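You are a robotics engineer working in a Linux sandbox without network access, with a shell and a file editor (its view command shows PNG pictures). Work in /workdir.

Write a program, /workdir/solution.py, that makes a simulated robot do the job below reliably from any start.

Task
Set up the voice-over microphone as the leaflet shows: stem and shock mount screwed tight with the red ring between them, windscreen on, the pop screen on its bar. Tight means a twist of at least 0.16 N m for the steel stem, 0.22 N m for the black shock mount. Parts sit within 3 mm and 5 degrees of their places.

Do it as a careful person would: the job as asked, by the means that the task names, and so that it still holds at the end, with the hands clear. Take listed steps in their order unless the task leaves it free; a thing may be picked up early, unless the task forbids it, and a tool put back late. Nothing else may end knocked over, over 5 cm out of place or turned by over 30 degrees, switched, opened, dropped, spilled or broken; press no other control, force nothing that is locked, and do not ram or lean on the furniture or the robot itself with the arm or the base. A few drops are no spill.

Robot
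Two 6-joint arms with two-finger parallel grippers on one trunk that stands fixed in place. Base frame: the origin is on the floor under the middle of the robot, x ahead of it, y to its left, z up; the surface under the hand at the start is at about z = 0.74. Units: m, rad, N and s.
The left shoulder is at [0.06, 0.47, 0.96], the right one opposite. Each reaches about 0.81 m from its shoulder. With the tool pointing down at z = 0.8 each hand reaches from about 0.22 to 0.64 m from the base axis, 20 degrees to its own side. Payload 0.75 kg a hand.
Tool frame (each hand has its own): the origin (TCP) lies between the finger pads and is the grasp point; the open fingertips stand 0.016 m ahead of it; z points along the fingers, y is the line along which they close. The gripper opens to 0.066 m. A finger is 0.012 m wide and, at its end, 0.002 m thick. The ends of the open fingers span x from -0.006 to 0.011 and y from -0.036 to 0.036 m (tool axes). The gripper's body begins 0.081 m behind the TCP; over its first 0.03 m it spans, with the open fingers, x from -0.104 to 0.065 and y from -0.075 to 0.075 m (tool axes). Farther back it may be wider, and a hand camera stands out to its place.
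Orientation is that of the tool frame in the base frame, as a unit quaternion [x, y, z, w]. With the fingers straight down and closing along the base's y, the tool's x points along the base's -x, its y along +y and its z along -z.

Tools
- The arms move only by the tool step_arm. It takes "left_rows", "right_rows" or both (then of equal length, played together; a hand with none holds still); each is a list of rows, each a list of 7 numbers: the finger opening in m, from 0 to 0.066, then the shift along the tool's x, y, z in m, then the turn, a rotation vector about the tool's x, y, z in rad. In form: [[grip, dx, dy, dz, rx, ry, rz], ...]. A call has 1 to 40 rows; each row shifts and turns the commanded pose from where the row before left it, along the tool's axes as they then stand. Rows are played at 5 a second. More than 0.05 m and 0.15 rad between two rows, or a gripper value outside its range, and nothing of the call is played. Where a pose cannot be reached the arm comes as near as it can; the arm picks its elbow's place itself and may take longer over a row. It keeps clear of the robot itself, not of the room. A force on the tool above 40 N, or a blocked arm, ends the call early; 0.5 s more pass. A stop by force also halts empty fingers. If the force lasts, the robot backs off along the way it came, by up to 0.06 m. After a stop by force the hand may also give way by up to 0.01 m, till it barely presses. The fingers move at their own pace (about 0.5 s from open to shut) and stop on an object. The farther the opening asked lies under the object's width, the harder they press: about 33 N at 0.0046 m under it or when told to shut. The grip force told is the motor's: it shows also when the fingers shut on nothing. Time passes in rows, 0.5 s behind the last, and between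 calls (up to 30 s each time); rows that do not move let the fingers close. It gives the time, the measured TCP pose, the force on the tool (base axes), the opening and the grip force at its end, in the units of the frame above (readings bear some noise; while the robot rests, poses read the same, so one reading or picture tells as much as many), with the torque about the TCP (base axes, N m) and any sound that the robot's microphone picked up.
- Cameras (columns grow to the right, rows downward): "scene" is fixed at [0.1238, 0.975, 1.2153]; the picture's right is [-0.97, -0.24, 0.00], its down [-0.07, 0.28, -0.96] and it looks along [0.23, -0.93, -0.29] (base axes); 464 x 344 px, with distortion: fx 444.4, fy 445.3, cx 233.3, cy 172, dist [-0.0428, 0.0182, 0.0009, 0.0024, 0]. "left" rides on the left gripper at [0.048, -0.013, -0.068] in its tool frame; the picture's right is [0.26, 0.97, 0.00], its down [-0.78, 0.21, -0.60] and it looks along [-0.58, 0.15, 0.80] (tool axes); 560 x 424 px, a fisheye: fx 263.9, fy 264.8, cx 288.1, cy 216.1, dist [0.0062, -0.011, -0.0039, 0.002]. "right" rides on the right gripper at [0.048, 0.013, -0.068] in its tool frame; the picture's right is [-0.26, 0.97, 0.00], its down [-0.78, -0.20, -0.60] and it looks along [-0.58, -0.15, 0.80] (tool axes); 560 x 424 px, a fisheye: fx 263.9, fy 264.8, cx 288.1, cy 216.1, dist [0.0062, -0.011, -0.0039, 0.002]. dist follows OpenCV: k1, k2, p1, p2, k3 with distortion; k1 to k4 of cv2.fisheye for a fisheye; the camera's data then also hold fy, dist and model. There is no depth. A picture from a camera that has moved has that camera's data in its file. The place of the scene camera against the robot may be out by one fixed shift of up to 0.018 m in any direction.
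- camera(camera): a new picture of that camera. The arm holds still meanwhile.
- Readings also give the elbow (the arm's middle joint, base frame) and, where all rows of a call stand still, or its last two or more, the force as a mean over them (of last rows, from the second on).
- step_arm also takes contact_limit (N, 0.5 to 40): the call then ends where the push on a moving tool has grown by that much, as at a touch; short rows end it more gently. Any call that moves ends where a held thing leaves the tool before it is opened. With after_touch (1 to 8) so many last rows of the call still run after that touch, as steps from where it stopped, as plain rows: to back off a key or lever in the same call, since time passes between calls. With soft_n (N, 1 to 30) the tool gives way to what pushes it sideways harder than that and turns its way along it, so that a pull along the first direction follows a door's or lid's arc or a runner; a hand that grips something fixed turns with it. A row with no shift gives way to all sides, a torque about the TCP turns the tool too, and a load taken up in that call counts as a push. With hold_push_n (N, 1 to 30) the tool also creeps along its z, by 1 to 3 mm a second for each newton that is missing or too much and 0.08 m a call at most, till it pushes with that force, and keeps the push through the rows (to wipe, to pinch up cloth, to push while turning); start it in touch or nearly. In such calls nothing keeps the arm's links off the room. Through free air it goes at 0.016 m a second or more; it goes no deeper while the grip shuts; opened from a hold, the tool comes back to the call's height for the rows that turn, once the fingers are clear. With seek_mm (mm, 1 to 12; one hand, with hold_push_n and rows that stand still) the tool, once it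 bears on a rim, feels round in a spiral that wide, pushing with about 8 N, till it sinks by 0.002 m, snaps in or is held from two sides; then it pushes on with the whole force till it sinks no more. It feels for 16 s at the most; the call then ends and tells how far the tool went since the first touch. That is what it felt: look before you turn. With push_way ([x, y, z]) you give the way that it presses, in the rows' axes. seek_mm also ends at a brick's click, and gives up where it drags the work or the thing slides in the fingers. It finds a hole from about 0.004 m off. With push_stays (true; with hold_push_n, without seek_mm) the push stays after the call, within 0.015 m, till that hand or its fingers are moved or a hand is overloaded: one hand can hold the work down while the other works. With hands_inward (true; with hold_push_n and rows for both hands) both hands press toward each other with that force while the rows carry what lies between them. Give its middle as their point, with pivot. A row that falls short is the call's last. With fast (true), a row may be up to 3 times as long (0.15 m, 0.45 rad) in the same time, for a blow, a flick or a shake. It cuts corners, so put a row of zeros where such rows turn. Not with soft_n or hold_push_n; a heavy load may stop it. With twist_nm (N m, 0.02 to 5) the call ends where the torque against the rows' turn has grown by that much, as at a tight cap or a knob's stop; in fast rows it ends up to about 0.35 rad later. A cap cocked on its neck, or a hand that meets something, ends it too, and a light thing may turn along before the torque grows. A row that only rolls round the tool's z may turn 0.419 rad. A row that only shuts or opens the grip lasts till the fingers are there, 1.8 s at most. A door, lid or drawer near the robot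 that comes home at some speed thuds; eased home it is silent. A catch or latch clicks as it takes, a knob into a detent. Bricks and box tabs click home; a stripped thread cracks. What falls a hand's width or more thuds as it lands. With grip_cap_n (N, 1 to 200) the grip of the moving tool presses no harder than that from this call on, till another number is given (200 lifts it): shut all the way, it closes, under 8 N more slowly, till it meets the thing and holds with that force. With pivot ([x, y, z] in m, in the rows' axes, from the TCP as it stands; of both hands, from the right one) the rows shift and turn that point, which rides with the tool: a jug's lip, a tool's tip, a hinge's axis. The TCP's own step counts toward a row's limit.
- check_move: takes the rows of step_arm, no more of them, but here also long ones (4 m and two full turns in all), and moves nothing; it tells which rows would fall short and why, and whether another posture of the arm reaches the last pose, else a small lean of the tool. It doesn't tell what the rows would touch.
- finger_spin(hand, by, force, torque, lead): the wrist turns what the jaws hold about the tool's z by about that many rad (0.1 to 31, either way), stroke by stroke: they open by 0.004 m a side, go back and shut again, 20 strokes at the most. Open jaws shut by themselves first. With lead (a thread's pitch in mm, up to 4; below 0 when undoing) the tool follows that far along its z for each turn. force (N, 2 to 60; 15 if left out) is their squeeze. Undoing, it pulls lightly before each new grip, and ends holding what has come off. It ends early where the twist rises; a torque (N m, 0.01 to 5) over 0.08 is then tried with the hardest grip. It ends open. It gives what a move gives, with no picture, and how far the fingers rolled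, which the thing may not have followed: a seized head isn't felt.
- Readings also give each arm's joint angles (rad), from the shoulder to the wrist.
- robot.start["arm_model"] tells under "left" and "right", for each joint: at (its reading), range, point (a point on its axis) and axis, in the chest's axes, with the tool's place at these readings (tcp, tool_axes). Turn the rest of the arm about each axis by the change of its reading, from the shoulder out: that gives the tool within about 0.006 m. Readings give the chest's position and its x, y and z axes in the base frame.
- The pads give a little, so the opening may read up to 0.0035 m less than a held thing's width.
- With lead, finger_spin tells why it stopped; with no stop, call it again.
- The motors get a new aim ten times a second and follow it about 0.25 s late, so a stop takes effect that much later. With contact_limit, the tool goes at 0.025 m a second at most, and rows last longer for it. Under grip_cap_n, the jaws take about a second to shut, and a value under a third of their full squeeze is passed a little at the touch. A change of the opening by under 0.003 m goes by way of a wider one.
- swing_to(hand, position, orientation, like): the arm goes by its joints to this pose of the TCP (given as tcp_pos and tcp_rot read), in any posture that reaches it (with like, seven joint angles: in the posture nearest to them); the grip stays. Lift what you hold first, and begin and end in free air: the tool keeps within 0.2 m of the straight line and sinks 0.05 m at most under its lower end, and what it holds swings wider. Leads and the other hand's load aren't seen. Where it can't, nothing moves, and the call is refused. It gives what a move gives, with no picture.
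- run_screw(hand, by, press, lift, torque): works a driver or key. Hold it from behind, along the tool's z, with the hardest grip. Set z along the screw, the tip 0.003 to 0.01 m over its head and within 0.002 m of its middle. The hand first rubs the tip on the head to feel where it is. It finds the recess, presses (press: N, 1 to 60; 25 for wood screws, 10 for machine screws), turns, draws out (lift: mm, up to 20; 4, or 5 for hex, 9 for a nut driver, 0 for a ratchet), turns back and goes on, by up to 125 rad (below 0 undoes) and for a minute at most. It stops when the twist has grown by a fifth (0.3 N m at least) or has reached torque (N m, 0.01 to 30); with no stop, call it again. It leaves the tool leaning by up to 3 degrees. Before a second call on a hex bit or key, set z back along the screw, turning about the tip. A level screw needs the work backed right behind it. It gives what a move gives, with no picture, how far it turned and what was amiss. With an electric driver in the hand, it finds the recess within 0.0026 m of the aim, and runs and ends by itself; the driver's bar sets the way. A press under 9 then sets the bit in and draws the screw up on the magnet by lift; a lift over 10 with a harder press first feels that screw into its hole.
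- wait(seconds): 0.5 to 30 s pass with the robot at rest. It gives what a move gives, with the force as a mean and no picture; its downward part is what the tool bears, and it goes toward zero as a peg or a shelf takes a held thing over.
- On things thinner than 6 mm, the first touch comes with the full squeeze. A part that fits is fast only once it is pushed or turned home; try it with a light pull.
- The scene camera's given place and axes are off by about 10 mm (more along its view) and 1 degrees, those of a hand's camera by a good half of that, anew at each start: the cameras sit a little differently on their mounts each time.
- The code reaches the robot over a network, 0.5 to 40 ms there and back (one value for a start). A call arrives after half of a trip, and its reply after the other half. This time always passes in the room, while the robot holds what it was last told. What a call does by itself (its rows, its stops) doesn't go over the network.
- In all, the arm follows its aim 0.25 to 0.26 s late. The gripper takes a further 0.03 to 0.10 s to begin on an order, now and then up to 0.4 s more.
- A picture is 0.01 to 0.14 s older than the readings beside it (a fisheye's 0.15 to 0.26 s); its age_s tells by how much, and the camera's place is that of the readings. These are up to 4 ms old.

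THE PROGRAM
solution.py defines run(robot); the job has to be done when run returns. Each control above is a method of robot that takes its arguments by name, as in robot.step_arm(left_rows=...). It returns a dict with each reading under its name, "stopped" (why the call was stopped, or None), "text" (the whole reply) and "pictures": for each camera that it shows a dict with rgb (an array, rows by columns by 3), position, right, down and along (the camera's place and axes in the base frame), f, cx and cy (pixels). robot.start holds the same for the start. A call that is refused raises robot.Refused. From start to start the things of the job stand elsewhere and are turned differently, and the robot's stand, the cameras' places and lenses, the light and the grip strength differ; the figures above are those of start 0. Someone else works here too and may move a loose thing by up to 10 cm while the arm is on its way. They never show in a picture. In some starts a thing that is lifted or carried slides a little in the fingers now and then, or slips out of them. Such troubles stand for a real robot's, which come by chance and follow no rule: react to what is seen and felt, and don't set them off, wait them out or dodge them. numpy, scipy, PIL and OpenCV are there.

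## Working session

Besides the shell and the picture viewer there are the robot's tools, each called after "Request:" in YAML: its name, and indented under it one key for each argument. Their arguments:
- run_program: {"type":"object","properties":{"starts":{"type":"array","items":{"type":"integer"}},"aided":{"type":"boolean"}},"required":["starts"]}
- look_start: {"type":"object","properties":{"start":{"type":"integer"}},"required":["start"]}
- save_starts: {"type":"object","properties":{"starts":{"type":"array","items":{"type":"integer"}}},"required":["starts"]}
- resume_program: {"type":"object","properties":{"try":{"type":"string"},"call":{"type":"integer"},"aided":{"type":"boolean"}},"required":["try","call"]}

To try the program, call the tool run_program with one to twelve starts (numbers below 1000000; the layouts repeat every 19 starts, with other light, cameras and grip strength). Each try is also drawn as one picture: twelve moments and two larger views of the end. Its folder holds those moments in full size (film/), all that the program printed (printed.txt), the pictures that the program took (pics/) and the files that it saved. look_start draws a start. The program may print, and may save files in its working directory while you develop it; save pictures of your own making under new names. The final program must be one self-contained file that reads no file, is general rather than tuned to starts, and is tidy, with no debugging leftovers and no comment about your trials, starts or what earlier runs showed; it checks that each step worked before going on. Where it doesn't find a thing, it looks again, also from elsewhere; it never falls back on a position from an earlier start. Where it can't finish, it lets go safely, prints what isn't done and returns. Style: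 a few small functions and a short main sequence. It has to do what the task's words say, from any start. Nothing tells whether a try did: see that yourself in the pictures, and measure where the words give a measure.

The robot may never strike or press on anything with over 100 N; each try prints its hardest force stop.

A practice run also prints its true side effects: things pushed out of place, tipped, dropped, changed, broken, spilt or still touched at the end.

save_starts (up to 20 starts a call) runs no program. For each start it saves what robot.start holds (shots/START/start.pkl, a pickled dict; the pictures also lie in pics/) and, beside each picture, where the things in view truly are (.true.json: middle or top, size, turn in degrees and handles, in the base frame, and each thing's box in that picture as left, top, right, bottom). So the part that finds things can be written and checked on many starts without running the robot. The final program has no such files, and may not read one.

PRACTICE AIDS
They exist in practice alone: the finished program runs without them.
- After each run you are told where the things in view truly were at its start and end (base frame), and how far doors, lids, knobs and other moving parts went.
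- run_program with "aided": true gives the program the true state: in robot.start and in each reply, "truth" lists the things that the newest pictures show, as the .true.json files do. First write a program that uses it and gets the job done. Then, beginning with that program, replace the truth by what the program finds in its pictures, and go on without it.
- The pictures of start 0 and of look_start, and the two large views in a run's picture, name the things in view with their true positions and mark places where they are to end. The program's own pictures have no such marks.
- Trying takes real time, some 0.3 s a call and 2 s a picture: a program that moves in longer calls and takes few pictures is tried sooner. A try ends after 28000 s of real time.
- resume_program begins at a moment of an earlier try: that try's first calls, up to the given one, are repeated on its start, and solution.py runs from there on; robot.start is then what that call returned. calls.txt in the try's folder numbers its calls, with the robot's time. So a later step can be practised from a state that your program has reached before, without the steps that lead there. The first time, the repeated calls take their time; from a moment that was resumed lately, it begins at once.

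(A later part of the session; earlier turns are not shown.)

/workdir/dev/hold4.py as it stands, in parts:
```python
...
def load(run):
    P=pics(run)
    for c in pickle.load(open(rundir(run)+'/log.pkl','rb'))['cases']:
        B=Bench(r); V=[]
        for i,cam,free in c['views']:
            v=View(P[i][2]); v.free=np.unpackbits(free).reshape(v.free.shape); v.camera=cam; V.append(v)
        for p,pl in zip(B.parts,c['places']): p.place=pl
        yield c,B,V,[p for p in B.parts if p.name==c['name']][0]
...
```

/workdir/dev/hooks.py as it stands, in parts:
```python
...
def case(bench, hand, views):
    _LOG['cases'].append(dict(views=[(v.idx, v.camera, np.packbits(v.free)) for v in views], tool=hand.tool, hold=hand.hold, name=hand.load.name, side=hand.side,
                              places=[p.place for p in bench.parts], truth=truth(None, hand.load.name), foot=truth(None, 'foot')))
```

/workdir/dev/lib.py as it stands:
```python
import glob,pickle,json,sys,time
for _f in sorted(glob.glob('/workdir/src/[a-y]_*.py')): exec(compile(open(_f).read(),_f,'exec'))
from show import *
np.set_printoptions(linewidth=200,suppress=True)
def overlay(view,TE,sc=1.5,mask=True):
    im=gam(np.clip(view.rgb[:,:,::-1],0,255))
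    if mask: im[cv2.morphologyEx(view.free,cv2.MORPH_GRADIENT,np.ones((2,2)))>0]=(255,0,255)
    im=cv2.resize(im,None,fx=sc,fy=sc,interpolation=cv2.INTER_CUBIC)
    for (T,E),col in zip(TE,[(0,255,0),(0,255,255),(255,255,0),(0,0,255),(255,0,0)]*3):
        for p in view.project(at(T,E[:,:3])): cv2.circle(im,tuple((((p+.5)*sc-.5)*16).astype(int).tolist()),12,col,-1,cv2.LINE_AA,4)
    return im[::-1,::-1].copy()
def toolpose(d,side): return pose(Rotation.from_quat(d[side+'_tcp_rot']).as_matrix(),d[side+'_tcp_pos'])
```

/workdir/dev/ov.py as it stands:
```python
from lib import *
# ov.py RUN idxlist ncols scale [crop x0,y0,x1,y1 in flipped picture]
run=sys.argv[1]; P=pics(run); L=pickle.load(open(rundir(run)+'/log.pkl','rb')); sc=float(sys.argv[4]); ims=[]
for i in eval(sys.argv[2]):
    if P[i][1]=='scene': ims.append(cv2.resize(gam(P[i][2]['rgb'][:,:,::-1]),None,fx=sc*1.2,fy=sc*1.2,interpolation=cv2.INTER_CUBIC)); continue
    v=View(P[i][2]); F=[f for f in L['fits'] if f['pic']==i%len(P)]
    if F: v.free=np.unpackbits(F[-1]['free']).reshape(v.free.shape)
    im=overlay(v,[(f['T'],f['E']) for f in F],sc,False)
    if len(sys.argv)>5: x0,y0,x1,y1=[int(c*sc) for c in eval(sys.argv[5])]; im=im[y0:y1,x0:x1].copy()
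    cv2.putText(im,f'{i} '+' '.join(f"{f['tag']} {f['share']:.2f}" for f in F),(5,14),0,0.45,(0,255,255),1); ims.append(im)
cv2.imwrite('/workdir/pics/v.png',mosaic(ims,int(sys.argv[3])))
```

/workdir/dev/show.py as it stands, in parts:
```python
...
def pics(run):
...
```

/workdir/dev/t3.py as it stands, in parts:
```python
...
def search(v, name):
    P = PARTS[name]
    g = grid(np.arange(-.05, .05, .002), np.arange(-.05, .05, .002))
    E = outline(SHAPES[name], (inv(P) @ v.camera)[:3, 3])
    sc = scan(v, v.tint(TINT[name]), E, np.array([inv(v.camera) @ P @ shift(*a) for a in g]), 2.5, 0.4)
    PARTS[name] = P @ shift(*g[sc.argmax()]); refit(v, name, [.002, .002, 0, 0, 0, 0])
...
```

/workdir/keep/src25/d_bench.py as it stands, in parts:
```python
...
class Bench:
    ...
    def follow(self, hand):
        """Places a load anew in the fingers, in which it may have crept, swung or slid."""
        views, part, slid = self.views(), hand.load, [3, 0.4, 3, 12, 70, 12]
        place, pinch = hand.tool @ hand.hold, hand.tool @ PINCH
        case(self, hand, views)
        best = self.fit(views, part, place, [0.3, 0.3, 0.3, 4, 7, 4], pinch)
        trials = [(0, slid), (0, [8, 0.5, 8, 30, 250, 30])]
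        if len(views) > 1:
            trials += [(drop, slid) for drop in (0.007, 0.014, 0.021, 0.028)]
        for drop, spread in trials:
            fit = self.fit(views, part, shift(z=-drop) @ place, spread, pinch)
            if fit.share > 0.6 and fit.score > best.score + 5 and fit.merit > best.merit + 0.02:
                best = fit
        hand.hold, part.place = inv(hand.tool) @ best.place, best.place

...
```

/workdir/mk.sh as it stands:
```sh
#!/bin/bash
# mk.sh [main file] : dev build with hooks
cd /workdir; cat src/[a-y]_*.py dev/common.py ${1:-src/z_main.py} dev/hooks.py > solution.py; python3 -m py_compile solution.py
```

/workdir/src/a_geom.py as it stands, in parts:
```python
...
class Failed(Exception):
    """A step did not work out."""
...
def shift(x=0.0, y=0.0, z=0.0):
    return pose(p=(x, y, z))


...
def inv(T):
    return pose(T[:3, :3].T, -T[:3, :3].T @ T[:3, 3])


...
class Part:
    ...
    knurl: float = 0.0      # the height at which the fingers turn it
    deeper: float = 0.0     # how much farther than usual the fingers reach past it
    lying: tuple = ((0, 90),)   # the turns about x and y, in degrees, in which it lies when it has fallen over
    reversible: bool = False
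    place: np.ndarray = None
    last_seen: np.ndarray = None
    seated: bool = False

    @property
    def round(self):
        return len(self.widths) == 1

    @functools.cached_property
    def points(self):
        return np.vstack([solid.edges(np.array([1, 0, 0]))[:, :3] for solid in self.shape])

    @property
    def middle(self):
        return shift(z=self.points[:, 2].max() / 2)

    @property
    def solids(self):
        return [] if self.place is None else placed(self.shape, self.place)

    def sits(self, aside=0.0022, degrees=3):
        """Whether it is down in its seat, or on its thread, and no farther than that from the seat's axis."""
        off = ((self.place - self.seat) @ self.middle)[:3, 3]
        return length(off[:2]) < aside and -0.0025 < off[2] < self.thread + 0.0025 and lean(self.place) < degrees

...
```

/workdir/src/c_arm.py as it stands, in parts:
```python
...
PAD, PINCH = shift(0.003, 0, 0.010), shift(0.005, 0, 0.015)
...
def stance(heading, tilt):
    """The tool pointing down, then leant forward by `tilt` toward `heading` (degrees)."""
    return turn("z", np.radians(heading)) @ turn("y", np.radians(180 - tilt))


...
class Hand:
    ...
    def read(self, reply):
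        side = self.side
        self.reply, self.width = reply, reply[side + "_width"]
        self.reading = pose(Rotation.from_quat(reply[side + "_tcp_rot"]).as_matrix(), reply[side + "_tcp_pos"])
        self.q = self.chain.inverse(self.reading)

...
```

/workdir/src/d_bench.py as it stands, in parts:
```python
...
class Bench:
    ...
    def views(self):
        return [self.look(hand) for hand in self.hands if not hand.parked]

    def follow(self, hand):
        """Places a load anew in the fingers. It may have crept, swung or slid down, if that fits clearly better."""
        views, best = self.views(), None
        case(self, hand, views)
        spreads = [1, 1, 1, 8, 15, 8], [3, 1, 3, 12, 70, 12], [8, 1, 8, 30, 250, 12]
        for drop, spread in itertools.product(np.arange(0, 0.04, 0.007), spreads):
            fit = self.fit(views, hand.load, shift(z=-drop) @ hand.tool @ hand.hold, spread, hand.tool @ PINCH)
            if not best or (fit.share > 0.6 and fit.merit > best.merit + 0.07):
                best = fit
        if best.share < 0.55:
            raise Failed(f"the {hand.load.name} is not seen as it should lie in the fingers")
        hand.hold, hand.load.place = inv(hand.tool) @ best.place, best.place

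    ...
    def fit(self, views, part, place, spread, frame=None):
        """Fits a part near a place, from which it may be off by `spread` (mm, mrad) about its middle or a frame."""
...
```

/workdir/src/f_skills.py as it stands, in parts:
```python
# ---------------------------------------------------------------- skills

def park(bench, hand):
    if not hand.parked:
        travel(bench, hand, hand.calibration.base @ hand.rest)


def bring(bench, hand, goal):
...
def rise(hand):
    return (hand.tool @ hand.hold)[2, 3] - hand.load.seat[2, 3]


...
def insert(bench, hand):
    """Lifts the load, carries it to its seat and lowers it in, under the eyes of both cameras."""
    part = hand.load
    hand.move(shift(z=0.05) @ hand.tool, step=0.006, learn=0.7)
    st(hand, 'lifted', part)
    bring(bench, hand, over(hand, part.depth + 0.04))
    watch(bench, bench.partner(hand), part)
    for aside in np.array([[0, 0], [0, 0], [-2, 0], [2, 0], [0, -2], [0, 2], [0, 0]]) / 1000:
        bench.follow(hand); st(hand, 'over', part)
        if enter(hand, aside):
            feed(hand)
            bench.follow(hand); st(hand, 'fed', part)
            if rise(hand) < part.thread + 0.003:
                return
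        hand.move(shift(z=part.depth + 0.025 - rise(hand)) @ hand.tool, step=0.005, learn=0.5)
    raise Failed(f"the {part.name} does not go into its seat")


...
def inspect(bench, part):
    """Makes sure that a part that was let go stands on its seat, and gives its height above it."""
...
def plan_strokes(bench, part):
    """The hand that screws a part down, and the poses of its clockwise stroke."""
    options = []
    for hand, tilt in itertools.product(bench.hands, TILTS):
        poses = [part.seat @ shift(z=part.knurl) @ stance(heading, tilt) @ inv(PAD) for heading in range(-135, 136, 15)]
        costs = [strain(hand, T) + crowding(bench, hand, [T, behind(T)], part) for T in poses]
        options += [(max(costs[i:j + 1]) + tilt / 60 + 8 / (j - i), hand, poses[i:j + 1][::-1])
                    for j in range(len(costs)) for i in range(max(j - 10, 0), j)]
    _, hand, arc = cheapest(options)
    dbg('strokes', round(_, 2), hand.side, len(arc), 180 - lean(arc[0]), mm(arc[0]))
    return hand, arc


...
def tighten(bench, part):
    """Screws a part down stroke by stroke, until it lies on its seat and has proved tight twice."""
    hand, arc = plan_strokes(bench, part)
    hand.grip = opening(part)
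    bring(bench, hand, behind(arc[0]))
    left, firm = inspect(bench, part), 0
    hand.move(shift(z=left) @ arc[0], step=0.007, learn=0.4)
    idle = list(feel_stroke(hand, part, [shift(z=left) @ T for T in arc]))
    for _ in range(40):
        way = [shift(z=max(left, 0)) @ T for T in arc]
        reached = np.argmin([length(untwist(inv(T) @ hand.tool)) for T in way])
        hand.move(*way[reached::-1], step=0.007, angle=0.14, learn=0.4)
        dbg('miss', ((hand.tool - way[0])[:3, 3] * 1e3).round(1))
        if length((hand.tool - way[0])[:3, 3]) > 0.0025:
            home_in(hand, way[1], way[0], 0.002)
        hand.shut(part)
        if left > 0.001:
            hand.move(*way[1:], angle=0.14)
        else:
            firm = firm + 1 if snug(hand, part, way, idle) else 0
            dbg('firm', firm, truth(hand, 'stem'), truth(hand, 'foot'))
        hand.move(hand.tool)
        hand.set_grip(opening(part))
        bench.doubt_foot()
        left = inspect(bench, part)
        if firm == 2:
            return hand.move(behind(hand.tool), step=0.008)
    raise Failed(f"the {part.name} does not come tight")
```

```bash
cd /workdir/dev; cat hold6.py; cat hold4.py | head -50; cat replay.py | head -40
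```

```text
from hold4 import *
def job(run):
    out=[]; first=None; prev=2
    for c,B,V,part in load(run):
        t=c['truth'][0]; tc=np.r_[t[0],np.mean(t[3])]
        if len(V)==1 and prev==2: first=c['hold']
        go=len(V)==2 and prev==1; prev=len(V)
        if not go: continue
        for fake in (0,0.011,0.02):
            g=shift(z=fake)@c['tool']@first; slid=eval(sys.argv[1])
            trials=[(0,s) for s in eval(sys.argv[2])]+[(z,slid) for z in (-7,-14,-21,-28)]
            F=[B.fit(V,part,shift(z=z/1e3)@g,s,c['tool']@PINCH) for z,s in trials]
            out.append((run,c['views'][-1][0],c['name'],fake,len(V),[(f.share,0,f.count,f.merit,(f.place@part.middle)[:3,3]*1e3-tc,lean(f.place)-t[2]) for f in F]))
    return out
from multiprocessing import Pool
with Pool(2) as p: R=sum(p.map(job,sys.argv[3:],1),[])
pickle.dump(R,open('hold4.pkl','wb'))
from lib import *
import lib
lib.dbg=lambda *a: None; lib.mm=lambda T:T
r=type('R',(),{})(); r.start=pickle.load(open('../shots/1/start.pkl','rb'))
def load(run):
    P=pics(run)
    for c in pickle.load(open(rundir(run)+'/log.pkl','rb'))['cases']:
        B=Bench(r); V=[]
        for i,cam,free in c['views']:
            v=View(P[i][2]); v.free=np.unpackbits(free).reshape(v.free.shape); v.camera=cam; V.append(v)
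        for p,pl in zip(B.parts,c['places']): p.place=pl
        yield c,B,V,[p for p in B.parts if p.name==c['name']][0]
def job(run):
    out=[]
    for c,B,V,part in load(run):
        t=c['truth'][0]; tc=np.r_[t[0],np.mean(t[3])]
        for fake in (0,0.011,0.02) if len(V)>1 else (0,):
            g=shift(z=fake)@c['tool']@c['hold']; slid=[3, 0.4, 3, 12, 70, 12]
            trials=[(0,s) for s in ([0.3, 0.3, 0.3, 4, 7, 4], slid, [8, 0.5, 8, 30, 250, 30])]+[(z,slid) for z in (-7,-14,-21,-28) if len(V)>1]
            F=[B.fit(V,part,shift(z=z/1e3)@g,s,c['tool']@PINCH) for z,s in trials]
            out.append((run,c['views'][-1][0],c['name'],fake,len(V),[(f.share,0,f.count,f.merit,(f.place@part.middle)[:3,3]*1e3-tc,lean(f.place)-t[2]) for f in F]))
    return out
if __name__=='__main__':
    from multiprocessing import Pool
    with Pool(2) as p: R=sum(p.map(job,sys.argv[1:],1),[])
    pickle.dump(R,open('hold4.pkl','wb'))
# replays a logged run with its own solution.py and dumps the in-hand cases
import sys,os,pickle,tempfile,numpy as np
from show import rundir,pics
def replay(run):
    d=rundir(run); L=pickle.load(open(d+'/log.pkl','rb')); P=pics(run); n=run.split('_')[1]
    os.chdir(tempfile.mkdtemp()); G={'__name__':'sol'}; import types; m=types.ModuleType('sol'); sys.modules['sol']=m; G=m.__dict__
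    exec(compile(open(d+'/solution.py').read(),'sol','exec'),G)
    class R:
        Refused=type('Refused',(Exception,),{}); start=pickle.load(open(f'/workdir/shots/{n}/start.pkl','rb')); i=0; k=0
        def __getattr__(s,name):
            def f(**kw):
                nm,_,r=L['calls'][R.i]; assert nm==name,(R.i,nm,name); R.i+=1; r=dict(r)
                if name=='camera': r['pictures']={P[R.k][1]:P[R.k][2]}; R.k+=1
                return r
            return f
    cases=[]; f0=G['Bench'].find_hold
    def fh(self,view,hand):
        new=f0(self,view,hand)
        cases.append(dict(run=run,pic=R.k-1,mount=hand.mount,width=hand.width,tool=hand.tool,hold=hand.hold,new=new,name=hand.load.name,places=[p.place for p in self.parts],truth=G['truth'](None,hand.load.name)))
        return new
    G['Bench'].find_hold=fh; G['print']=lambda *a,**k: None
    try: G['run'](R())
    except Exception as e: print(run,'diverged',repr(e)[:80])
    pickle.dump(cases,open(f'/workdir/dev/cases_{run}.pkl','wb')); print(run,len(cases))
if __name__=='__main__':
    from multiprocessing import Pool
    with Pool(2,maxtasksperchild=1) as p: p.map(replay,sys.argv[1:],1)
```

```bash
cd /workdir; grep -h " fed " runs/028*/dbg.txt | python3 -c "
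import sys,re,numpy as np,collections
seat={'stem':(30,20),'ring':(30,80),'shock mount':(30,92),'microphone':(30,112),'windscreen':(30,206),'bar':(-42,6),'pop screen':(-42,138)}
D=collections.defaultdict(list)
for l in sys.stdin:
    m=re.search(r'\] ([a-z ]+) fed \[([^\]]*)\]',l); v=np.array(m[2].split(),float); s=seat[m[1]]
    D[m[1]].append((np.hypot(v[0]-s[0],v[1]),v[2]-s[1],np.hypot(v[3],v[4])))
for k,v in D.items(): v=np.array(v); print(k,v.min(0).round(1),v.max(0).round(1))
"
python3 - <<'E'
def sub(p,a,b):
    s=open(p).read(); assert s.count(a)==1,(p,a,s.count(a)); open(p,'w').write(s.replace(a,b))
sub('src/d_bench.py','''        views, best = self.views(), None
        case(self, hand, views)
''','''        part, views, best = hand.load, self.views(), None
        case(self, hand, views)
        overhang = part.top - (inv(hand.hold) @ PINCH)[2, 3]
''')
sub('src/d_bench.py',"np.arange(0, 0.04, 0.007)","np.arange(0, np.clip(overhang, 0.01, 0.07), 0.007)")
sub('src/d_bench.py',"self.fit(views, hand.load, shift","self.fit(views, part, shift")
sub('src/d_bench.py','''        if best.share < 0.55:
            raise Failed(f"the {hand.load.name} is not seen as it should lie in the fingers")
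        hand.hold, hand.load.place =''','''        if best.share < 0.67:
            raise Failed(f"the {part.name} is not seen as it should lie in the fingers")
        hand.hold, part.place =''')
sub('src/a_geom.py','''    @property
    def middle(self):
        return shift(z=self.points[:, 2].max() / 2)
''','''    @property
    def top(self):
        return self.points[:, 2].max()

    @property
    def middle(self):
        return shift(z=self.top / 2)
''')
sub('src/f_skills.py',"            if rise(hand) < part.thread + 0.003:\n","            if part.sits(0.008, 8, below=0.006):\n")
sub('src/a_geom.py','''    def sits(self, aside=0.0022, degrees=3):''','''    def sits(self, aside=0.0022, degrees=3, below=0.0025):''')
sub('src/a_geom.py','''-0.0025 < off[2]''','''-below < off[2]''')
E
./mk.sh
```

```text
stem [0.2 1.8 0.1] [3.4 4.5 2. ]
ring [ 0.4 -0.2  0.1] [1.6 0.2 0.6]
shock mount [0.1 4.2 0.1] [0.5 4.5 0.2]
microphone [0.7 0.5 0.1] [2.1 1.5 0.6]
windscreen [1.3 0.2 0.2] [2.7 1.2 1.7]
bar [ 0.3 -2.4  0.1] [1.2 5.6 1.9]
pop screen [1.9 0.3 0.4] [4.4 0.9 1.2]
```

Request:
run_program:
  starts: [300,304,333]
  aided: true

```text
start 300: the program ran to its end; ended at 1267 s after 968 calls; force stops 0; side effects: none; picture: runs/030_start300/film.png
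truly, at the start (base frame, m): red damper ring middle [0.295, 0.21, 0.755], turned -90.0 degrees; silver microphone middle [0.425, -0.095, 0.814], turned -90.0 degrees; blue windscreen middle [0.418, -0.166, 0.778], turned -117.0 degrees; flat steel bar middle [0.295, -0.09, 0.824], turned -90.0 degrees; round pop screen middle [0.305, -0.165, 0.806], turned -90.0 degrees; steel stem middle [0.296, 0.146, 0.789], turned 22.0 degrees; black shock mount middle [0.41, 0.17, 0.77], turned -90.0 degrees; microphone foot middle [0.365, 0.02, 0.764], turned -90.0 degrees; microphone parts board middle [0.365, 0.02, 0.755], turned -90.0 degrees; microphone leaflet middle [0.639, -0.03, 0.873], turned -87.0 degrees
truly, at the end (base frame, m): red damper ring middle [0.398, 0.019, 0.835], turned -85.0 degrees; silver microphone middle [0.398, 0.021, 0.926], turned -90.0 degrees; blue windscreen middle [0.398, 0.021, 0.984], turned 170.0 degrees; flat steel bar middle [0.326, 0.02, 0.83], turned -90.0 degrees; round pop screen middle [0.326, 0.019, 0.944], turned -90.0 degrees; steel stem middle [0.398, 0.02, 0.81], turned -173.0 degrees; black shock mount middle [0.398, 0.02, 0.862], turned 74.0 degrees; silver sleeve middle [0.445, 0.595, 0.792], turned -90.0 degrees; silver sleeve middle [0.51, 0.595, 0.792], turned -90.0 degrees; silver sleeve middle [0.445, 0.65, 0.792], turned -90.0 degrees; black thumb nut middle [0.505, 0.535, 0.757], turned -90.0 degrees; silver sleeve middle [0.51, 0.65, 0.792], turned -90.0 degrees; black thumb nut middle [0.565, 0.535, 0.757], turned -90.0 degrees; white dust filter middle [0.625, 0.585, 0.802], turned -90.0 degrees; black thumb nut middle [0.625, 0.535, 0.757], turned -90.0 degrees
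The stem is fitted.
The ring is fitted.
The shock mount is fitted.
The microphone is fitted.
Trouble: the windscreen is no longer where it was.
The windscreen is fitted.
The bar is fitted.
Trouble: the pop screen is not seen on its seat.
Trouble: the pop screen is not seen on its seat.
Trouble: the pop screen is not seen on its seat.
The pop screen is fitted.
The microphone is set up.

start 304: the program ran to its end; ended at 1564 s after 1065 calls; force stops 0; side effects: none; picture: runs/030_start304/film.png
truly, at the start (base frame, m): red damper ring middle [0.41, 0.129, 0.755], turned 51.0 degrees; silver microphone middle [0.525, -0.195, 0.814], turned -90.0 degrees; blue windscreen middle [0.515, -0.275, 0.778], turned -90.0 degrees; flat steel bar middle [0.395, -0.19, 0.824], turned -90.0 degrees; round pop screen middle [0.405, -0.265, 0.806], turned -90.0 degrees; steel stem middle [0.395, 0.03, 0.789], turned -90.0 degrees; black shock mount middle [0.51, 0.07, 0.77], turned -90.0 degrees; microphone foot middle [0.465, -0.08, 0.764], turned -90.0 degrees; microphone parts board middle [0.465, -0.08, 0.755], turned -90.0 degrees; microphone leaflet middle [0.724, -0.161, 0.873], turned -92.0 degrees
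truly, at the end (base frame, m): red damper ring middle [0.497, -0.083, 0.835], turned 4.0 degrees; silver microphone middle [0.497, -0.084, 0.926], turned -91.0 degrees; blue windscreen middle [0.497, -0.084, 0.984], turned -120.0 degrees; flat steel bar middle [0.425, -0.078, 0.83], turned -95.0 degrees; round pop screen middle [0.425, -0.078, 0.944], turned -95.0 degrees; steel stem middle [0.497, -0.084, 0.81], turned 85.0 degrees; black shock mount middle [0.497, -0.084, 0.862], turned 100.0 degrees; silver sleeve middle [0.545, 0.495, 0.792], turned -90.0 degrees; silver sleeve middle [0.545, 0.55, 0.792], turned -90.0 degrees; black thumb nut middle [0.545, 0.435, 0.757], turned -90.0 degrees; silver sleeve middle [0.61, 0.495, 0.792], turned -90.0 degrees; silver sleeve middle [0.61, 0.55, 0.792], turned -90.0 degrees; black thumb nut middle [0.665, 0.435, 0.757], turned -90.0 degrees
Trouble: the stem does not come tight.
The stem is fitted.
The ring is fitted.
The shock mount is fitted.
The microphone is fitted.
The windscreen is fitted.
The bar is fitted.
The pop screen is fitted.
The microphone is set up.

start 333: the program ran to its end; ended at 947 s after 776 calls; force stops 0; side effects: none; picture: runs/030_start333/film.png
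truly, at the start (base frame, m): red damper ring middle [0.445, 0.11, 0.755], turned -90.0 degrees; silver microphone middle [0.575, -0.195, 0.814], turned -90.0 degrees; blue windscreen middle [0.565, -0.275, 0.778], turned -90.0 degrees; flat steel bar middle [0.445, -0.19, 0.824], turned -90.0 degrees; round pop screen middle [0.455, -0.265, 0.806], turned -90.0 degrees; steel stem middle [0.445, 0.03, 0.789], turned -90.0 degrees; black shock mount middle [0.56, 0.07, 0.77], turned -90.0 degrees; microphone foot middle [0.515, -0.08, 0.764], turned -90.0 degrees; microphone parts board middle [0.515, -0.08, 0.755], turned -90.0 degrees
truly, at the end (base frame, m): red damper ring middle [0.546, -0.082, 0.835], turned -122.0 degrees; silver microphone middle [0.546, -0.082, 0.926], turned -91.0 degrees; blue windscreen middle [0.547, -0.081, 0.984], turned -116.0 degrees; flat steel bar middle [0.474, -0.08, 0.83], turned -92.0 degrees; round pop screen middle [0.474, -0.08, 0.944], turned -92.0 degrees; steel stem middle [0.546, -0.082, 0.81], turned 88.0 degrees; black shock mount middle [0.546, -0.082, 0.862], turned 70.0 degrees; silver sleeve middle [0.595, 0.495, 0.792], turned -90.0 degrees; silver sleeve middle [0.595, 0.55, 0.792], turned -90.0 degrees; black thumb nut middle [0.595, 0.435, 0.757], turned -90.0 degrees; silver sleeve middle [0.66, 0.495, 0.792], turned -90.0 degrees; silver sleeve middle [0.66, 0.55, 0.792], turned -90.0 degrees; black thumb nut middle [0.655, 0.435, 0.757], turned -90.0 degrees
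The stem is fitted.
The ring is fitted.
The shock mount is fitted.
The microphone is fitted.
The windscreen is fitted.
The bar is fitted.
The pop screen is fitted.
The microphone is set up.
```

```bash
cd /workdir; grep -E "microphone (at|shut|lifted|over|fed|gap)|pop screen (at|shut|over|fed|gap)|FAILED" runs/030_start300/dbg.txt | sed -E "s/ F \[.*\] w / w /; s/\('hold.*//; s/ +/ /g" | cut -c1-170; echo; grep -E "strokes|stem gap|firm|FAILED" runs/030_start304/dbg.txt | sed -E "s/ F \[.*\] w / w /; s/ +/ /g" | cut -c1-150 | sed -n '1,3p;12,24p;42,62p'
```

```text
[594 p64 716s] microphone at [ 56.38 -116.46 0.41 0. 0. -0.21] w 0.0516 0.0 [([58, -115], -90.0, 0, [0, 130])] 
[595 p64 718s] microphone shut [ 56.38 -116.46 0.41 -0. -0. -0.21] w 0.0309 33.8 [([59, -115], -90.0, 1, [0, 131])] 
[596 p64 720s] microphone lifted [ 55.49 -117.62 46.98 -0.3 0.36 -0.42] w 0.0309 33.2 [([59, -116], -90.0, 1, [46, 177])] 
[602 p66 730s] microphone over [ 30.4 1.93 173.67 0.73 0.01 0.15] w 0.0309 33.3 [([31, 2], -90.0, 1, [173, 303])] 
[618 p68 748s] microphone fed [ 30.26 0.49 112.76 -0.35 0.09 0.31] w 0.0309 33.0 [([31, 2], -90.0, 1, [112, 242])] 
[627 p70 756s] microphone gap [ 30.95 0.52 112.5 0.36 -0.57 0. ] w 0.0662 0.1 [([30, 1], -90.0, 0, [112, 242])] 
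[631 p71 769s] FAILED the windscreen is no longer where it was
[760 p102 957s] pop screen at [ -59.99 -186.04 0.35 0. 0. 0.66] w 0.0392 0.1 [([-62, -186], -90.0, 0, [0, 114])] 
[761 p102 958s] pop screen shut [ -59.99 -186.04 0.35 -0. -0. 0.66] w 0.0154 33.1 [([-62, -185], -90.0, 0, [0, 114])] 
[768 p104 971s] pop screen over [-39.07 -1.22 197.94 0.76 -0.01 -0.76] w 0.0151 33.0 [([-38, -1], -91.0, 1, [196, 312])] 
[784 p106 989s] pop screen fed [-41.36 1.67 138.61 0.73 0.1 -0.51] w 0.0151 33.0 [([-41, 1], -90.0, 1, [137, 253])] 
[792 p108 999s] pop screen gap [-38.73 0.05 138.01 0.03 3.44 -0.94] w 0.0662 0.1 [([-34, 0], -90.0, 4, [137, 252])] 
[792 p108 999s] FAILED the pop screen is not seen on its seat
[836 p119 1069s] pop screen at [-39.19 -0.95 138.51 -0.33 4.48 -0.28] w 0.0388 0.1 [([-34, 0], -90.0, 4, [137, 252])] 
[837 p119 1070s] pop screen shut [-39.19 -0.95 138.51 -0.33 4.48 -0.28] w 0.0152 32.6 [([-34, 0], -90.0, 4, [137, 252])] 
[842 p121 1077s] pop screen over [-38.47 -0.26 138.35 -0.28 4.35 -0.49] w 0.0152 32.9 [([-34, 0], -90.0, 4, [137, 252])] 
[851 p123 1087s] pop screen gap [-38.74 0.02 138.31 -0.95 3.82 -0.55] w 0.0662 0.1 [([-34, 0], -90.0, 5, [137, 252])] 
[851 p123 1087s] FAILED the pop screen is not seen on its seat
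[889 p132 1150s] pop screen at [-39.01 -0.23 138.57 0.02 4.6 0.17] w 0.0391 0.0 [([-34, 0], -90.0, 5, [137, 252])] 
[890 p132 1152s] pop screen shut [-39.01 -0.23 138.57 0.02 4.6 0.17] w 0.015 33.2 [([-33, 1], -90.0, 4, [137, 252])] 
[895 p134 1158s] pop screen over [-37.68 0.98 138.38 -0.44 3.92 -0.24] w 0.015 33.2 [([-33, 1], -90.0, 4, [137, 252])] 
[903 p136 1167s] pop screen gap [-42.61 -0.31 138.58 0.25 -2.84 0.07] w 0.0662 0.0 [([-45, 0], -90.0, 3, [138, 252])] 
[903 p136 1167s] FAILED the pop screen is not seen on its seat
[944 p146 1232s] pop screen at [-42.63 -0.26 138.41 0.26 -2.84 0.29] w 0.0387 0.0 [([-45, 0], -90.0, 3, [138, 252])] 
[945 p146 1233s] pop screen shut [-42.63 -0.26 138.41 0.26 -2.84 0.29] w 0.0152 33.1 [([-43, 0], -90.0, 2, [138, 252])] 
[950 p148 1240s] pop screen over [-41.32 0.45 138.46 0.14 -2.56 0.06] w 0.0152 32.6 [([-43, 0], -90.0, 2, [138, 252])] 
[958 p150 1248s] pop screen gap [-42.68 -0.24 138.4 0.32 -0.16 -0.03] w 0.0662 0.1 [([-42, -1], -90.0, 0, [138, 252])] 

[78 p21 139s] stem gap [30.2 0.24 23.66 -0.02 -0. 0. ] w 0.0658 0.1 [([30, 0], -90.0, 0, [24, 105])] 
[78 p21 139s] strokes 1.72 right 8 10.000000000000028 [ 30. 1.22 85.37 -122.05 122.05 10.68]
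[82 p22 148s] stem gap [30.11 0.02 25.09 -0.02 0.01 0. ] w 0.0451 0.0 [([30, 0], -90.0, 0, [24, 105])] 
[174 p31 274s] stem gap [29.98 0.21 22.73 -0.01 0.04 0. ] w 0.045 0.1 [([30, 0], 31.0, 0, [21, 102])] 
[181 p32 286s] stem gap [30.08 0.23 22.28 -0.02 0.03 0. ] w 0.0452 0.0 [([30, 0], -75.0, 0, [21, 102])] 
[188 p33 297s] stem gap [30.05 0.27 22.07 -0.03 0.03 0. ] w 0.045 0.0 [([30, 0], 177.0, 0, [20, 101])] 
[195 p34 309s] stem gap [29.98 0.23 21.58 -0.01 0.01 0. ] w 0.0452 0.1 [([30, 0], 89.0, 0, [20, 101])] 
[202 p35 320s] stem gap [30.01 0.22 21.62 -0.02 0.02 0. ] w 0.0451 0.0 [([30, 0], 89.0, 0, [20, 101])] 
[209 p36 331s] stem gap [30.08 0.25 21.52 -0.03 0.02 0. ] w 0.045 0.0 [([30, 0], 89.0, 0, [20, 101])] 
[216 p37 342s] stem gap [30.06 0.24 21.52 -0.02 0.03 0. ] w 0.0451 0.1 [([30, 0], 89.0, 0, [20, 101])] 
[223 p38 354s] stem gap [30.1 0.3 21.56 -0.04 0.03 0. ] w 0.0453 0.1 [([30, 0], 89.0, 0, [20, 101])] 
[230 p39 366s] stem gap [30.11 0.24 21.51 -0.02 0.02 0. ] w 0.045 0.1 [([30, 0], 89.0, 0, [20, 101])] 
[237 p40 377s] stem gap [30. 0.24 21.8 -0.02 0.02 0. ] w 0.0448 0.1 [([30, 0], 89.0, 0, [20, 101])] 
[244 p41 388s] stem gap [30.14 0.24 21.46 -0.03 0.03 0. ] w 0.0453 0.0 [([30, 0], 89.0, 0, [20, 101])] 
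[251 p42 399s] stem gap [30.08 0.27 21.42 -0.04 0.04 0. ] w 0.045 0.1 [([30, 0], 89.0, 0, [20, 101])] 
[258 p43 410s] stem gap [30.08 0.26 21.54 -0.03 0.03 0. ] w 0.0454 0.0 [([30, 0], 89.0, 0, [20, 101])] 
[385 p61 618s] stem gap [29.99 0.28 21.57 -0.04 0.04 0. ] w 0.0451 0.1 [([30, -1], 88.0, 0, [20, 101])] 
[392 p62 630s] stem gap [30.18 0.31 21.5 -0.05 0.03 0. ] w 0.0449 0.1 [([30, -1], 88.0, 0, [20, 101])] 
[392 p62 630s] FAILED the stem does not come tight
[416 p68 673s] strokes 1.73 right 9 10.000000000000028 [ 29.68 1.18 85.37 -137.65 105.62 12.04]
[419 p69 679s] stem gap [30.22 -0.06 21.4 -0. 0.01 0. ] w 0.0453 0.1 [([30, -1], 88.0, 0, [20, 101])] 
[459 p70 717s] stem gap [30.02 0.2 21.45 -0.02 0.02 0. ] w 0.0451 0.1 [([30, -1], 88.0, 0, [20, 101])] 
[466 p71 729s] stem gap [29.95 0.2 21.56 -0.03 0.04 0. ] w 0.0452 0.0 [([30, -1], 88.0, 0, [20, 101])] 
[473 p72 742s] stem gap [30.08 0.17 21.43 -0.02 0.02 0. ] w 0.0452 0.0 [([30, -1], 88.0, 0, [20, 101])] 
[480 p73 754s] stem gap [29.97 0.11 21.38 0.01 0.01 0. ] w 0.0452 0.0 [([30, -1], 88.0, 0, [20, 101])] 
[487 p74 766s] stem gap [29.94 0.16 21.44 -0.01 0.03 0. ] w 0.0451 0.0 [([30, -1], 88.0, 0, [20, 101])] 
[494 p75 778s] stem gap [29.9 0.23 21.8 -0.02 0.01 0. ] w 0.0449 0.1 [([30, -1], 88.0, 0, [20, 101])] 
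[501 p76 791s] stem gap [30.04 0.27 21.63 -0.04 0.03 0. ] w 0.0452 0.1 [([30, -1], 87.0, 0, [20, 101])] 
[508 p77 803s] stem gap [29.99 0.18 21.64 -0.01 0.02 0. ] w 0.0453 0.1 [([30, -1], 87.0, 0, [20, 101])] 
[515 p78 815s] stem gap [29.98 0.2 21.55 -0.01 0.03 0. ] w 0.045 0.1 [([30, -1], 87.0, 0, [20, 101])] 
[522 p79 828s] stem gap [30.11 0.25 21.59 -0.04 0.03 0. ] w 0.045 0.1 [([30, -1], 87.0, 0, [20, 101])] 
[529 p80 839s] stem gap [29.95 0.22 21.4 -0.03 0.03 0. ] w 0.0452 0.0 [([30, -1], 87.0, 0, [20, 101])] 
[536 p81 851s] stem gap [29.98 0.19 21.4 -0.01 0.02 0. ] w 0.0449 0.0 [([30, -1], 87.0, 0, [20, 101])] 
[543 p82 863s] stem gap [30. 0.25 21.54 -0.03 0.04 0. ] w 0.0452 0.0 [([30, -2], 87.0, 0, [20, 101])] 
[550 p83 876s] stem gap [30.01 0.26 21.61 -0.03 0.03 0. ] w 0.045 0.0 [([30, -2], 87.0, 0, [20, 101])] 
[557 p84 888s] stem gap [30.08 0.2 21.54 -0.02 0.03 0. ] w 0.045 0.0 [([30, -2], 87.0, 0, [20, 101])] 
[564 p85 900s] stem gap [30.05 0.23 21.48 -0.02 0.03 0. ] w 0.0451 0.0 [([30, -2], 87.0, 0, [20, 101])] 
```

```bash
cd /workdir; for d in runs/030* runs/028*; do awk '/pop screen (fed|over)/{f=1; s=""} f&&/ home /{sub(/.* home /,""); s=$0} f&&/pop screen gap/{match($0,/\[\(\[.*\]\)\]/); t=substr($0,RSTART,22); sub(/.*gap /,""); sub(/ F .*/,""); print s, "->", $0, t; f=0}' $d/dbg.txt | sed -E "s/ +/ /g; s/^/${d: -3} /"; done
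```

```text
300 [ 0. -0.9 -0.4] [-0.2 -0. -0.1] -> [-38.73 0.05 138.01 0.03 3.44 -0.94] [([-34, 0], -90.0, 4, 
300 [ 0.6 0.4 -0.5] [-0.1 -0.1 -0. ] -> [-38.74 0.02 138.31 -0.95 3.82 -0.55] [([-34, 0], -90.0, 5, 
300 [-1. 0.1 -0.8] [ 0. -0.1 0.2] -> [-42.61 -0.31 138.58 0.25 -2.84 0.07] [([-45, 0], -90.0, 3, 
300 [-0.6 -0.3 -0.6] [ 0.1 -0. 0.1] -> [-42.68 -0.24 138.4 0.32 -0.16 -0.03] [([-42, -1], -90.0, 0,
304 [ 0.3 0.8 -0.4] [ 0.2 0. -0.1] -> [-42.6 -0.38 138.54 0.36 -0.06 0.16] [([-42, 3], -95.0, 0, 
333 [-0.7 0.1 -0.5] [0.1 0. 0. ] -> [-42.62 0.69 138.21 0.01 -0.14 0.1 ] [([-42, 1], -92.0, 0, 
248 [-0.2 1. -0.2] [ 0. 0.1 -0.1] -> [-37.98 0.19 138.1 0.22 3.58 -1.18] [([-33, -1], -88.0, 5,
248 [-0.1 0.3 -0.3] [-0.2 -0.2 0.1] -> [-42.65 -0.23 138.4 0.51 -0.06 0.05] [([-42, -1], -88.0, 0,
249 [-0.2 0.8 -0.5] [-0.1 0.3 -0.1] -> [-42.96 -0.61 138.52 -0.05 -0.13 0.37] [([-43, 0], -90.0, 0, 
250 [-0.6 0.1 -0.7] [-0.1 -0. -0. ] -> [-42.68 0.49 138.2 -0.03 0.08 -0.08] [([-42, 1], -92.0, 0, 
251 [-0.6 0.1 -0.5] [-0. -0.1 0.3] -> [-42.3 0.08 138.35 0.34 -0.05 0.29] [([-42, 0], -89.0, 0, 
252 [ 0.6 0.4 -0.6] [-0. 0.1 -0.1] -> [-42.35 -0.11 138.37 0.21 -0.14 0.18] [([-42, 0], -90.0, 0, 
253 [-0.7 -0.1 -0.5] [0.3 0. 0. ] -> [-42.67 -0.14 138.43 0.25 -0.11 0.07] [([-42, 1], -91.0, 0, 
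254 [ 0.7 -0.4 -0.6] [ 0.2 0.1 -0.4] -> [-42.65 0.48 137.99 0.15 0.18 -0.64] [([-42, 0], -91.0, 0, 
255 [ 0.5 -0.5 -0.2] [-0.1 -0. 0.1] -> [-42.64 -0.05 138.55 0.24 0.01 0.09] [([-43, 1], -91.0, 0, 
256 [-0.3 0.2 -0.3] [-0.2 0. 0.1] -> [-42.43 0. 138.38 0.34 0.02 0.19] [([-42, 1], -90.0, 0, 
257 [ 0.1 -1. -0.5] [-0.4 -0. -0.1] -> [-42.44 -0.64 138.29 0.25 -0.07 0.13] [([-42, 0], -90.0, 0, 
258 [-0.4 -0.4 -0.4] [-0.1 -0.2 0.1] -> [-42.59 -0.67 138.29 0.31 -0.04 -0.13] [([-42, -1], -90.0, 0,
259 [ 0.6 0. -0.6] [ 0.1 0.2 -0.1] -> [-42.43 -0.6 138.41 0.2 -0.01 -0.24] [([-42, 0], -90.0, 0, 
```

```bash
cd /workdir; for d in runs/030* runs/028* runs/025*; do echo -n "${d: -3} "; for p in stem "shock mount"; do grep "$p gap" $d/dbg.txt | sed -E "s/.*gap \[ *//; s/ +/ /g" | awk '{z[NR]=$3} END{printf "%s %s .. %s %s %s | ", z[1],z[2],z[NR-2],z[NR-1],z[NR]}'; done; echo; done; cd dev; python3 ov.py 30_304 "[36]" 1 2
```

```text
300 23.79 23.26 .. 19.95 19.56 19.45 | 96.46 96.21 .. 91.97 91.99 92. | 
304 23.66 25.09 .. 20.03 19.33 19.3 | 96.68 96.21 .. 92.41 92.12 92. | 
333 23.78 23.87 .. 19.76 19.54 19.8 | 96.57 96.52 .. 92.16 92.35 92.13 | 
248 24.62 23.55 .. 19.51 19.27 19.32 | 96.46 96.29 .. 92.46 92.13 91.99 | 
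249 23.66 22.97 .. 19.52 19.37 19.49 | 96.41 96.1 .. 92.57 91.95 92.11 | 
250 24.05 23.71 .. 19.71 19.33 19.42 | 96.53 95.96 .. 92.39 92. 91.83 | 
251 23.78 23.86 .. 19.88 19.65 19.62 | 96.3 96.1 .. 92.08 91.83 91.65 | 
252 23.74 23.71 .. 19.69 19.59 19.61 | 96.35 96.44 .. 92.08 91.99 92.07 | 
253 23.82 24.97 .. 19.71 19.48 19.34 | 96.39 96.32 .. 92.31 92.06 91.89 | 
254 23.53 23.41 .. 19.47 19.55 19.51 | 96.53 96.43 .. 91.97 92.01 92.06 | 
255 23.6 23.25 .. 19.52 19.43 19.5 | 96.55 96.01 .. 92.23 91.92 91.88 | 
256 23.89 24.22 .. 19.87 19.34 19.47 | 96.51 96.63 .. 91.97 92.22 92.08 | 
257 24.11 23.78 .. 19.73 19.39 19.39 | 96.23 96.44 .. 91.96 92.14 92.03 | 
258 23.49 22.64 .. 19.5 19.35 19.36 | 96.5 96.29 .. 92.11 91.95 91.95 | 
259 24.27 22.8 .. 19.39 19.23 19.26 | 96.41 96.24 .. 92.27 91.96 92. | 
200 23.87 23.8 .. 19.62 19.55 19.49 | 96.48 96.44 .. 91.96 92.12 92.04 | 
208 23.98 23.82 .. 19.69 19.7 19.69 | 97.21 96.31 .. 91.95 91.96 92.04 | 
214 23.86 23.77 .. 19.91 19.7 19.6 | 96.31 96.32 .. 92.01 92.07 92.07 | 
237 23.76 23.91 .. 19.8 19.5 19.48 | 96.54 96.58 .. 92.02 92.31 92.29 | 
```

View /workdir/pics/v.png

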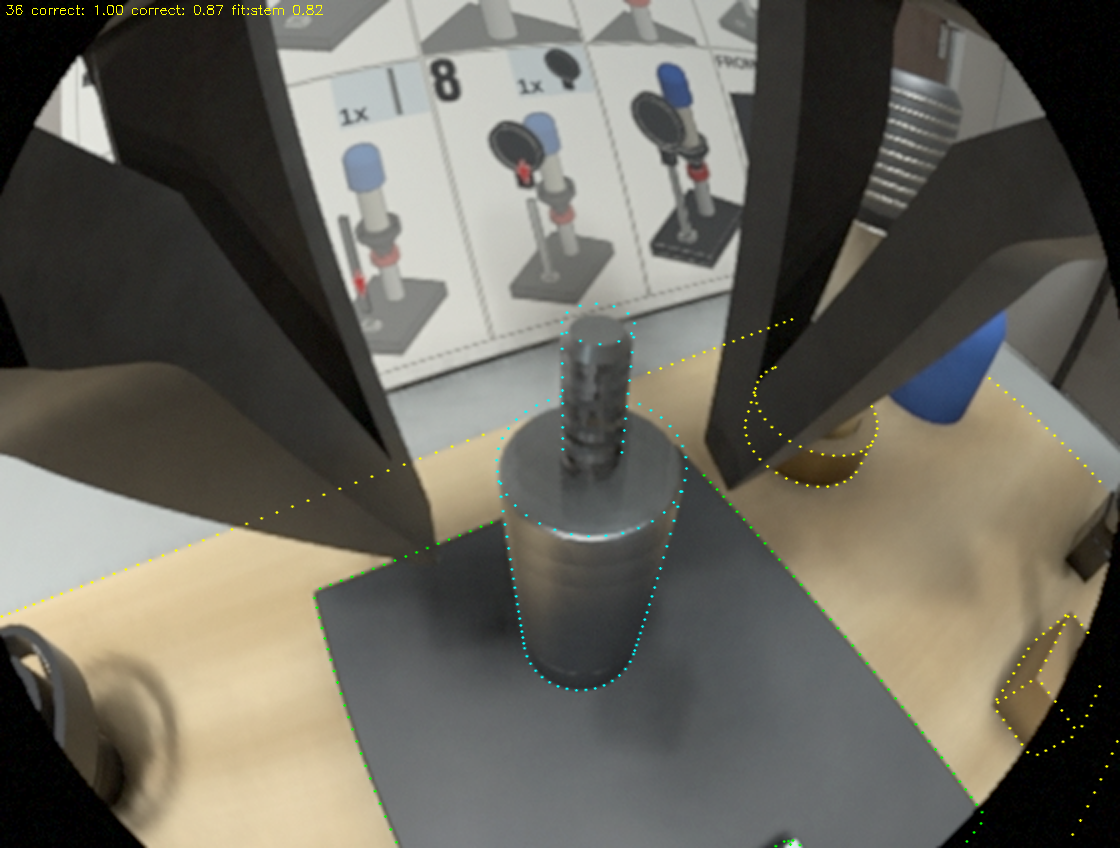

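```bash
cd /workdir; python3 - <<'E'
def sub(p,a,b):
    s=open(p).read(); assert s.count(a)==1,(p,a,s.count(a)); open(p,'w').write(s.replace(a,b))
f='src/f_skills.py'
sub(f,'''    """Screws a part down stroke by stroke, until it lies on its seat and has proved tight twice."""
''','''    """Screws a part down stroke by stroke, until it lies on its seat and has proved tight twice.

    The strokes are quick only while both the pictures and the count of turns tell that thread is left.
    """
''')
sub(f,'''    left, firm = inspect(bench, part), 0
''','''    gap = inspect(bench, part)
    left, firm = min(gap, part.thread) if gap > 0.003 else 0, 0
''')
sub(f,'''        left = inspect(bench, part)
        if firm == 2:
''','''        gap = inspect(bench, part)
        left = min(gap, left - PITCH * (len(arc) - 1) * STRIDE / 360)
        if firm >= 2 and gap < 0.003:
''')
sub(f,'''        poses = [part.seat @ shift(z=part.knurl) @ stance(heading, tilt) @ inv(PAD) for heading in range(-135, 136, 15)]
''','''        poses = [part.seat @ shift(z=part.knurl) @ stance(a, tilt) @ inv(PAD) for a in range(-135, 136, STRIDE)]
''')
sub(f,'''# ---------------------------------------------------------------- skills

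''','''# ---------------------------------------------------------------- skills

PITCH = 0.00125     # of both threads
STRIDE = 15         # degrees between the poses of a screwing stroke


''')
sub(f,"    for _ in range(40):\n","    for _ in range(30):\n")
E
grep -h strokes runs/028*/dbg.txt runs/030*/dbg.txt | awk '{print $7}' | sort | uniq -c; grep -c "camera" runs/029_start333/calls.txt; cd dev; python3 - <<'E'
from show import *
P=pics('29_333')
print(' '.join(f"{i}:{p[0][:5]}" for i,p in enumerate(P) if 40<=i<90))
E
grep -E "plan shock|shock mount (at|shut|lifted|over|fed)|slide|home" ../runs/030_start333/dbg.txt | sed -n '/plan shock/,/mount fed/p' | sed -E "s/ F \[.*\] w / w /; s/\('hold.*//; s/ +/ /g" | cut -c1-150
```

```text
      3 10
     11 11
      1 5
      3 6
      5 7
      3 8
      5 9
140
40:364_r 41:378_r 42:382_r 43:385_r 44:388_r 45:395_l 46:397_r 47:416_l 48:418_r 49:431_l 50:433_r 51:440_l 52:442_r 53:446_l 54:449_l 55:452_l 56:455_l 57:462_l 58:464_r 59:483_l 60:485_r 61:503_l 62:505_r 63:524_l 64:526_r 65:545_l 66:547_r 67:567_l 68:570_r 69:589_l 70:591_r 71:627_l 72:630_l 73:633_l 74:637_r 75:640_r 76:643_r 77:648_l 78:651_l 79:654_l 80:660_l 81:662_r 82:669_l 83:672_r 84:677_l 85:679_r 86:683_r 87:721_r 88:728_r 89:735_r
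[361 p48 428s] plan shock mount 16.23 left [60, -60, 60]
[369 p50 442s] home [-0.7 0.6 1. ] [0.3 0.1 0.3]
[371 p51 443s] shock mount at [ 43.33 152.11 0.09 0. 0. 0.04] w 0.0661 0.1 [([45, 150], -90.0, 0, [0, 42])] 
[372 p51 445s] shock mount shut [ 43.33 152.11 0.09 -0. -0. 0.04] w 0.0554 24.8 [([45, 149], -90.0, 0, [0, 42])] 
[373 p51 447s] shock mount lifted [ 42.98 154.02 46.97 -0.02 0.21 0.29] w 0.0554 24.7 [([44, 151], -90.0, 0, [47, 89])] 
[379 p53 458s] shock mount over [ 28.37 -3.11 141.79 -0.41 -0.46 -0.18] w 0.0554 25.0 [([29, -4], -90.0, 0, [141, 183])] 
[380 p53 461s] home [-0. 0.2 0.3] [-0.3 0.1 0. ]
[381 p53 462s] slide [ 0.65 -1.06 0.57] [-11.0, 10.3, 4.1]
[382 p53 463s] slide [ 0.61 -0.99 0.36] [5.6, -5.0, 1.5]
[383 p53 464s] slide [ 0.88 -1.49 0.19] [6.1, -4.9, 4.8]
[384 p53 465s] slide [-0.23 0.22 -3.9 ] [6.6, -5.1, 5.3]
[390 p55 469s] shock mount fed [30.47 0.2 96.22 -0.26 0.2 0.01] w 0.0554 24.7 [([30, 0], -90.0, 0, [96, 138])] 
```

```bash
cd /workdir/dev; python3 show.py 29_333 "[56,57,58,59,60,61,62,80]" 4 0.7; grep -E "<<" ../runs/030_start333/dbg.txt | cut -c1-200 | head
```

```text
(no output)
```

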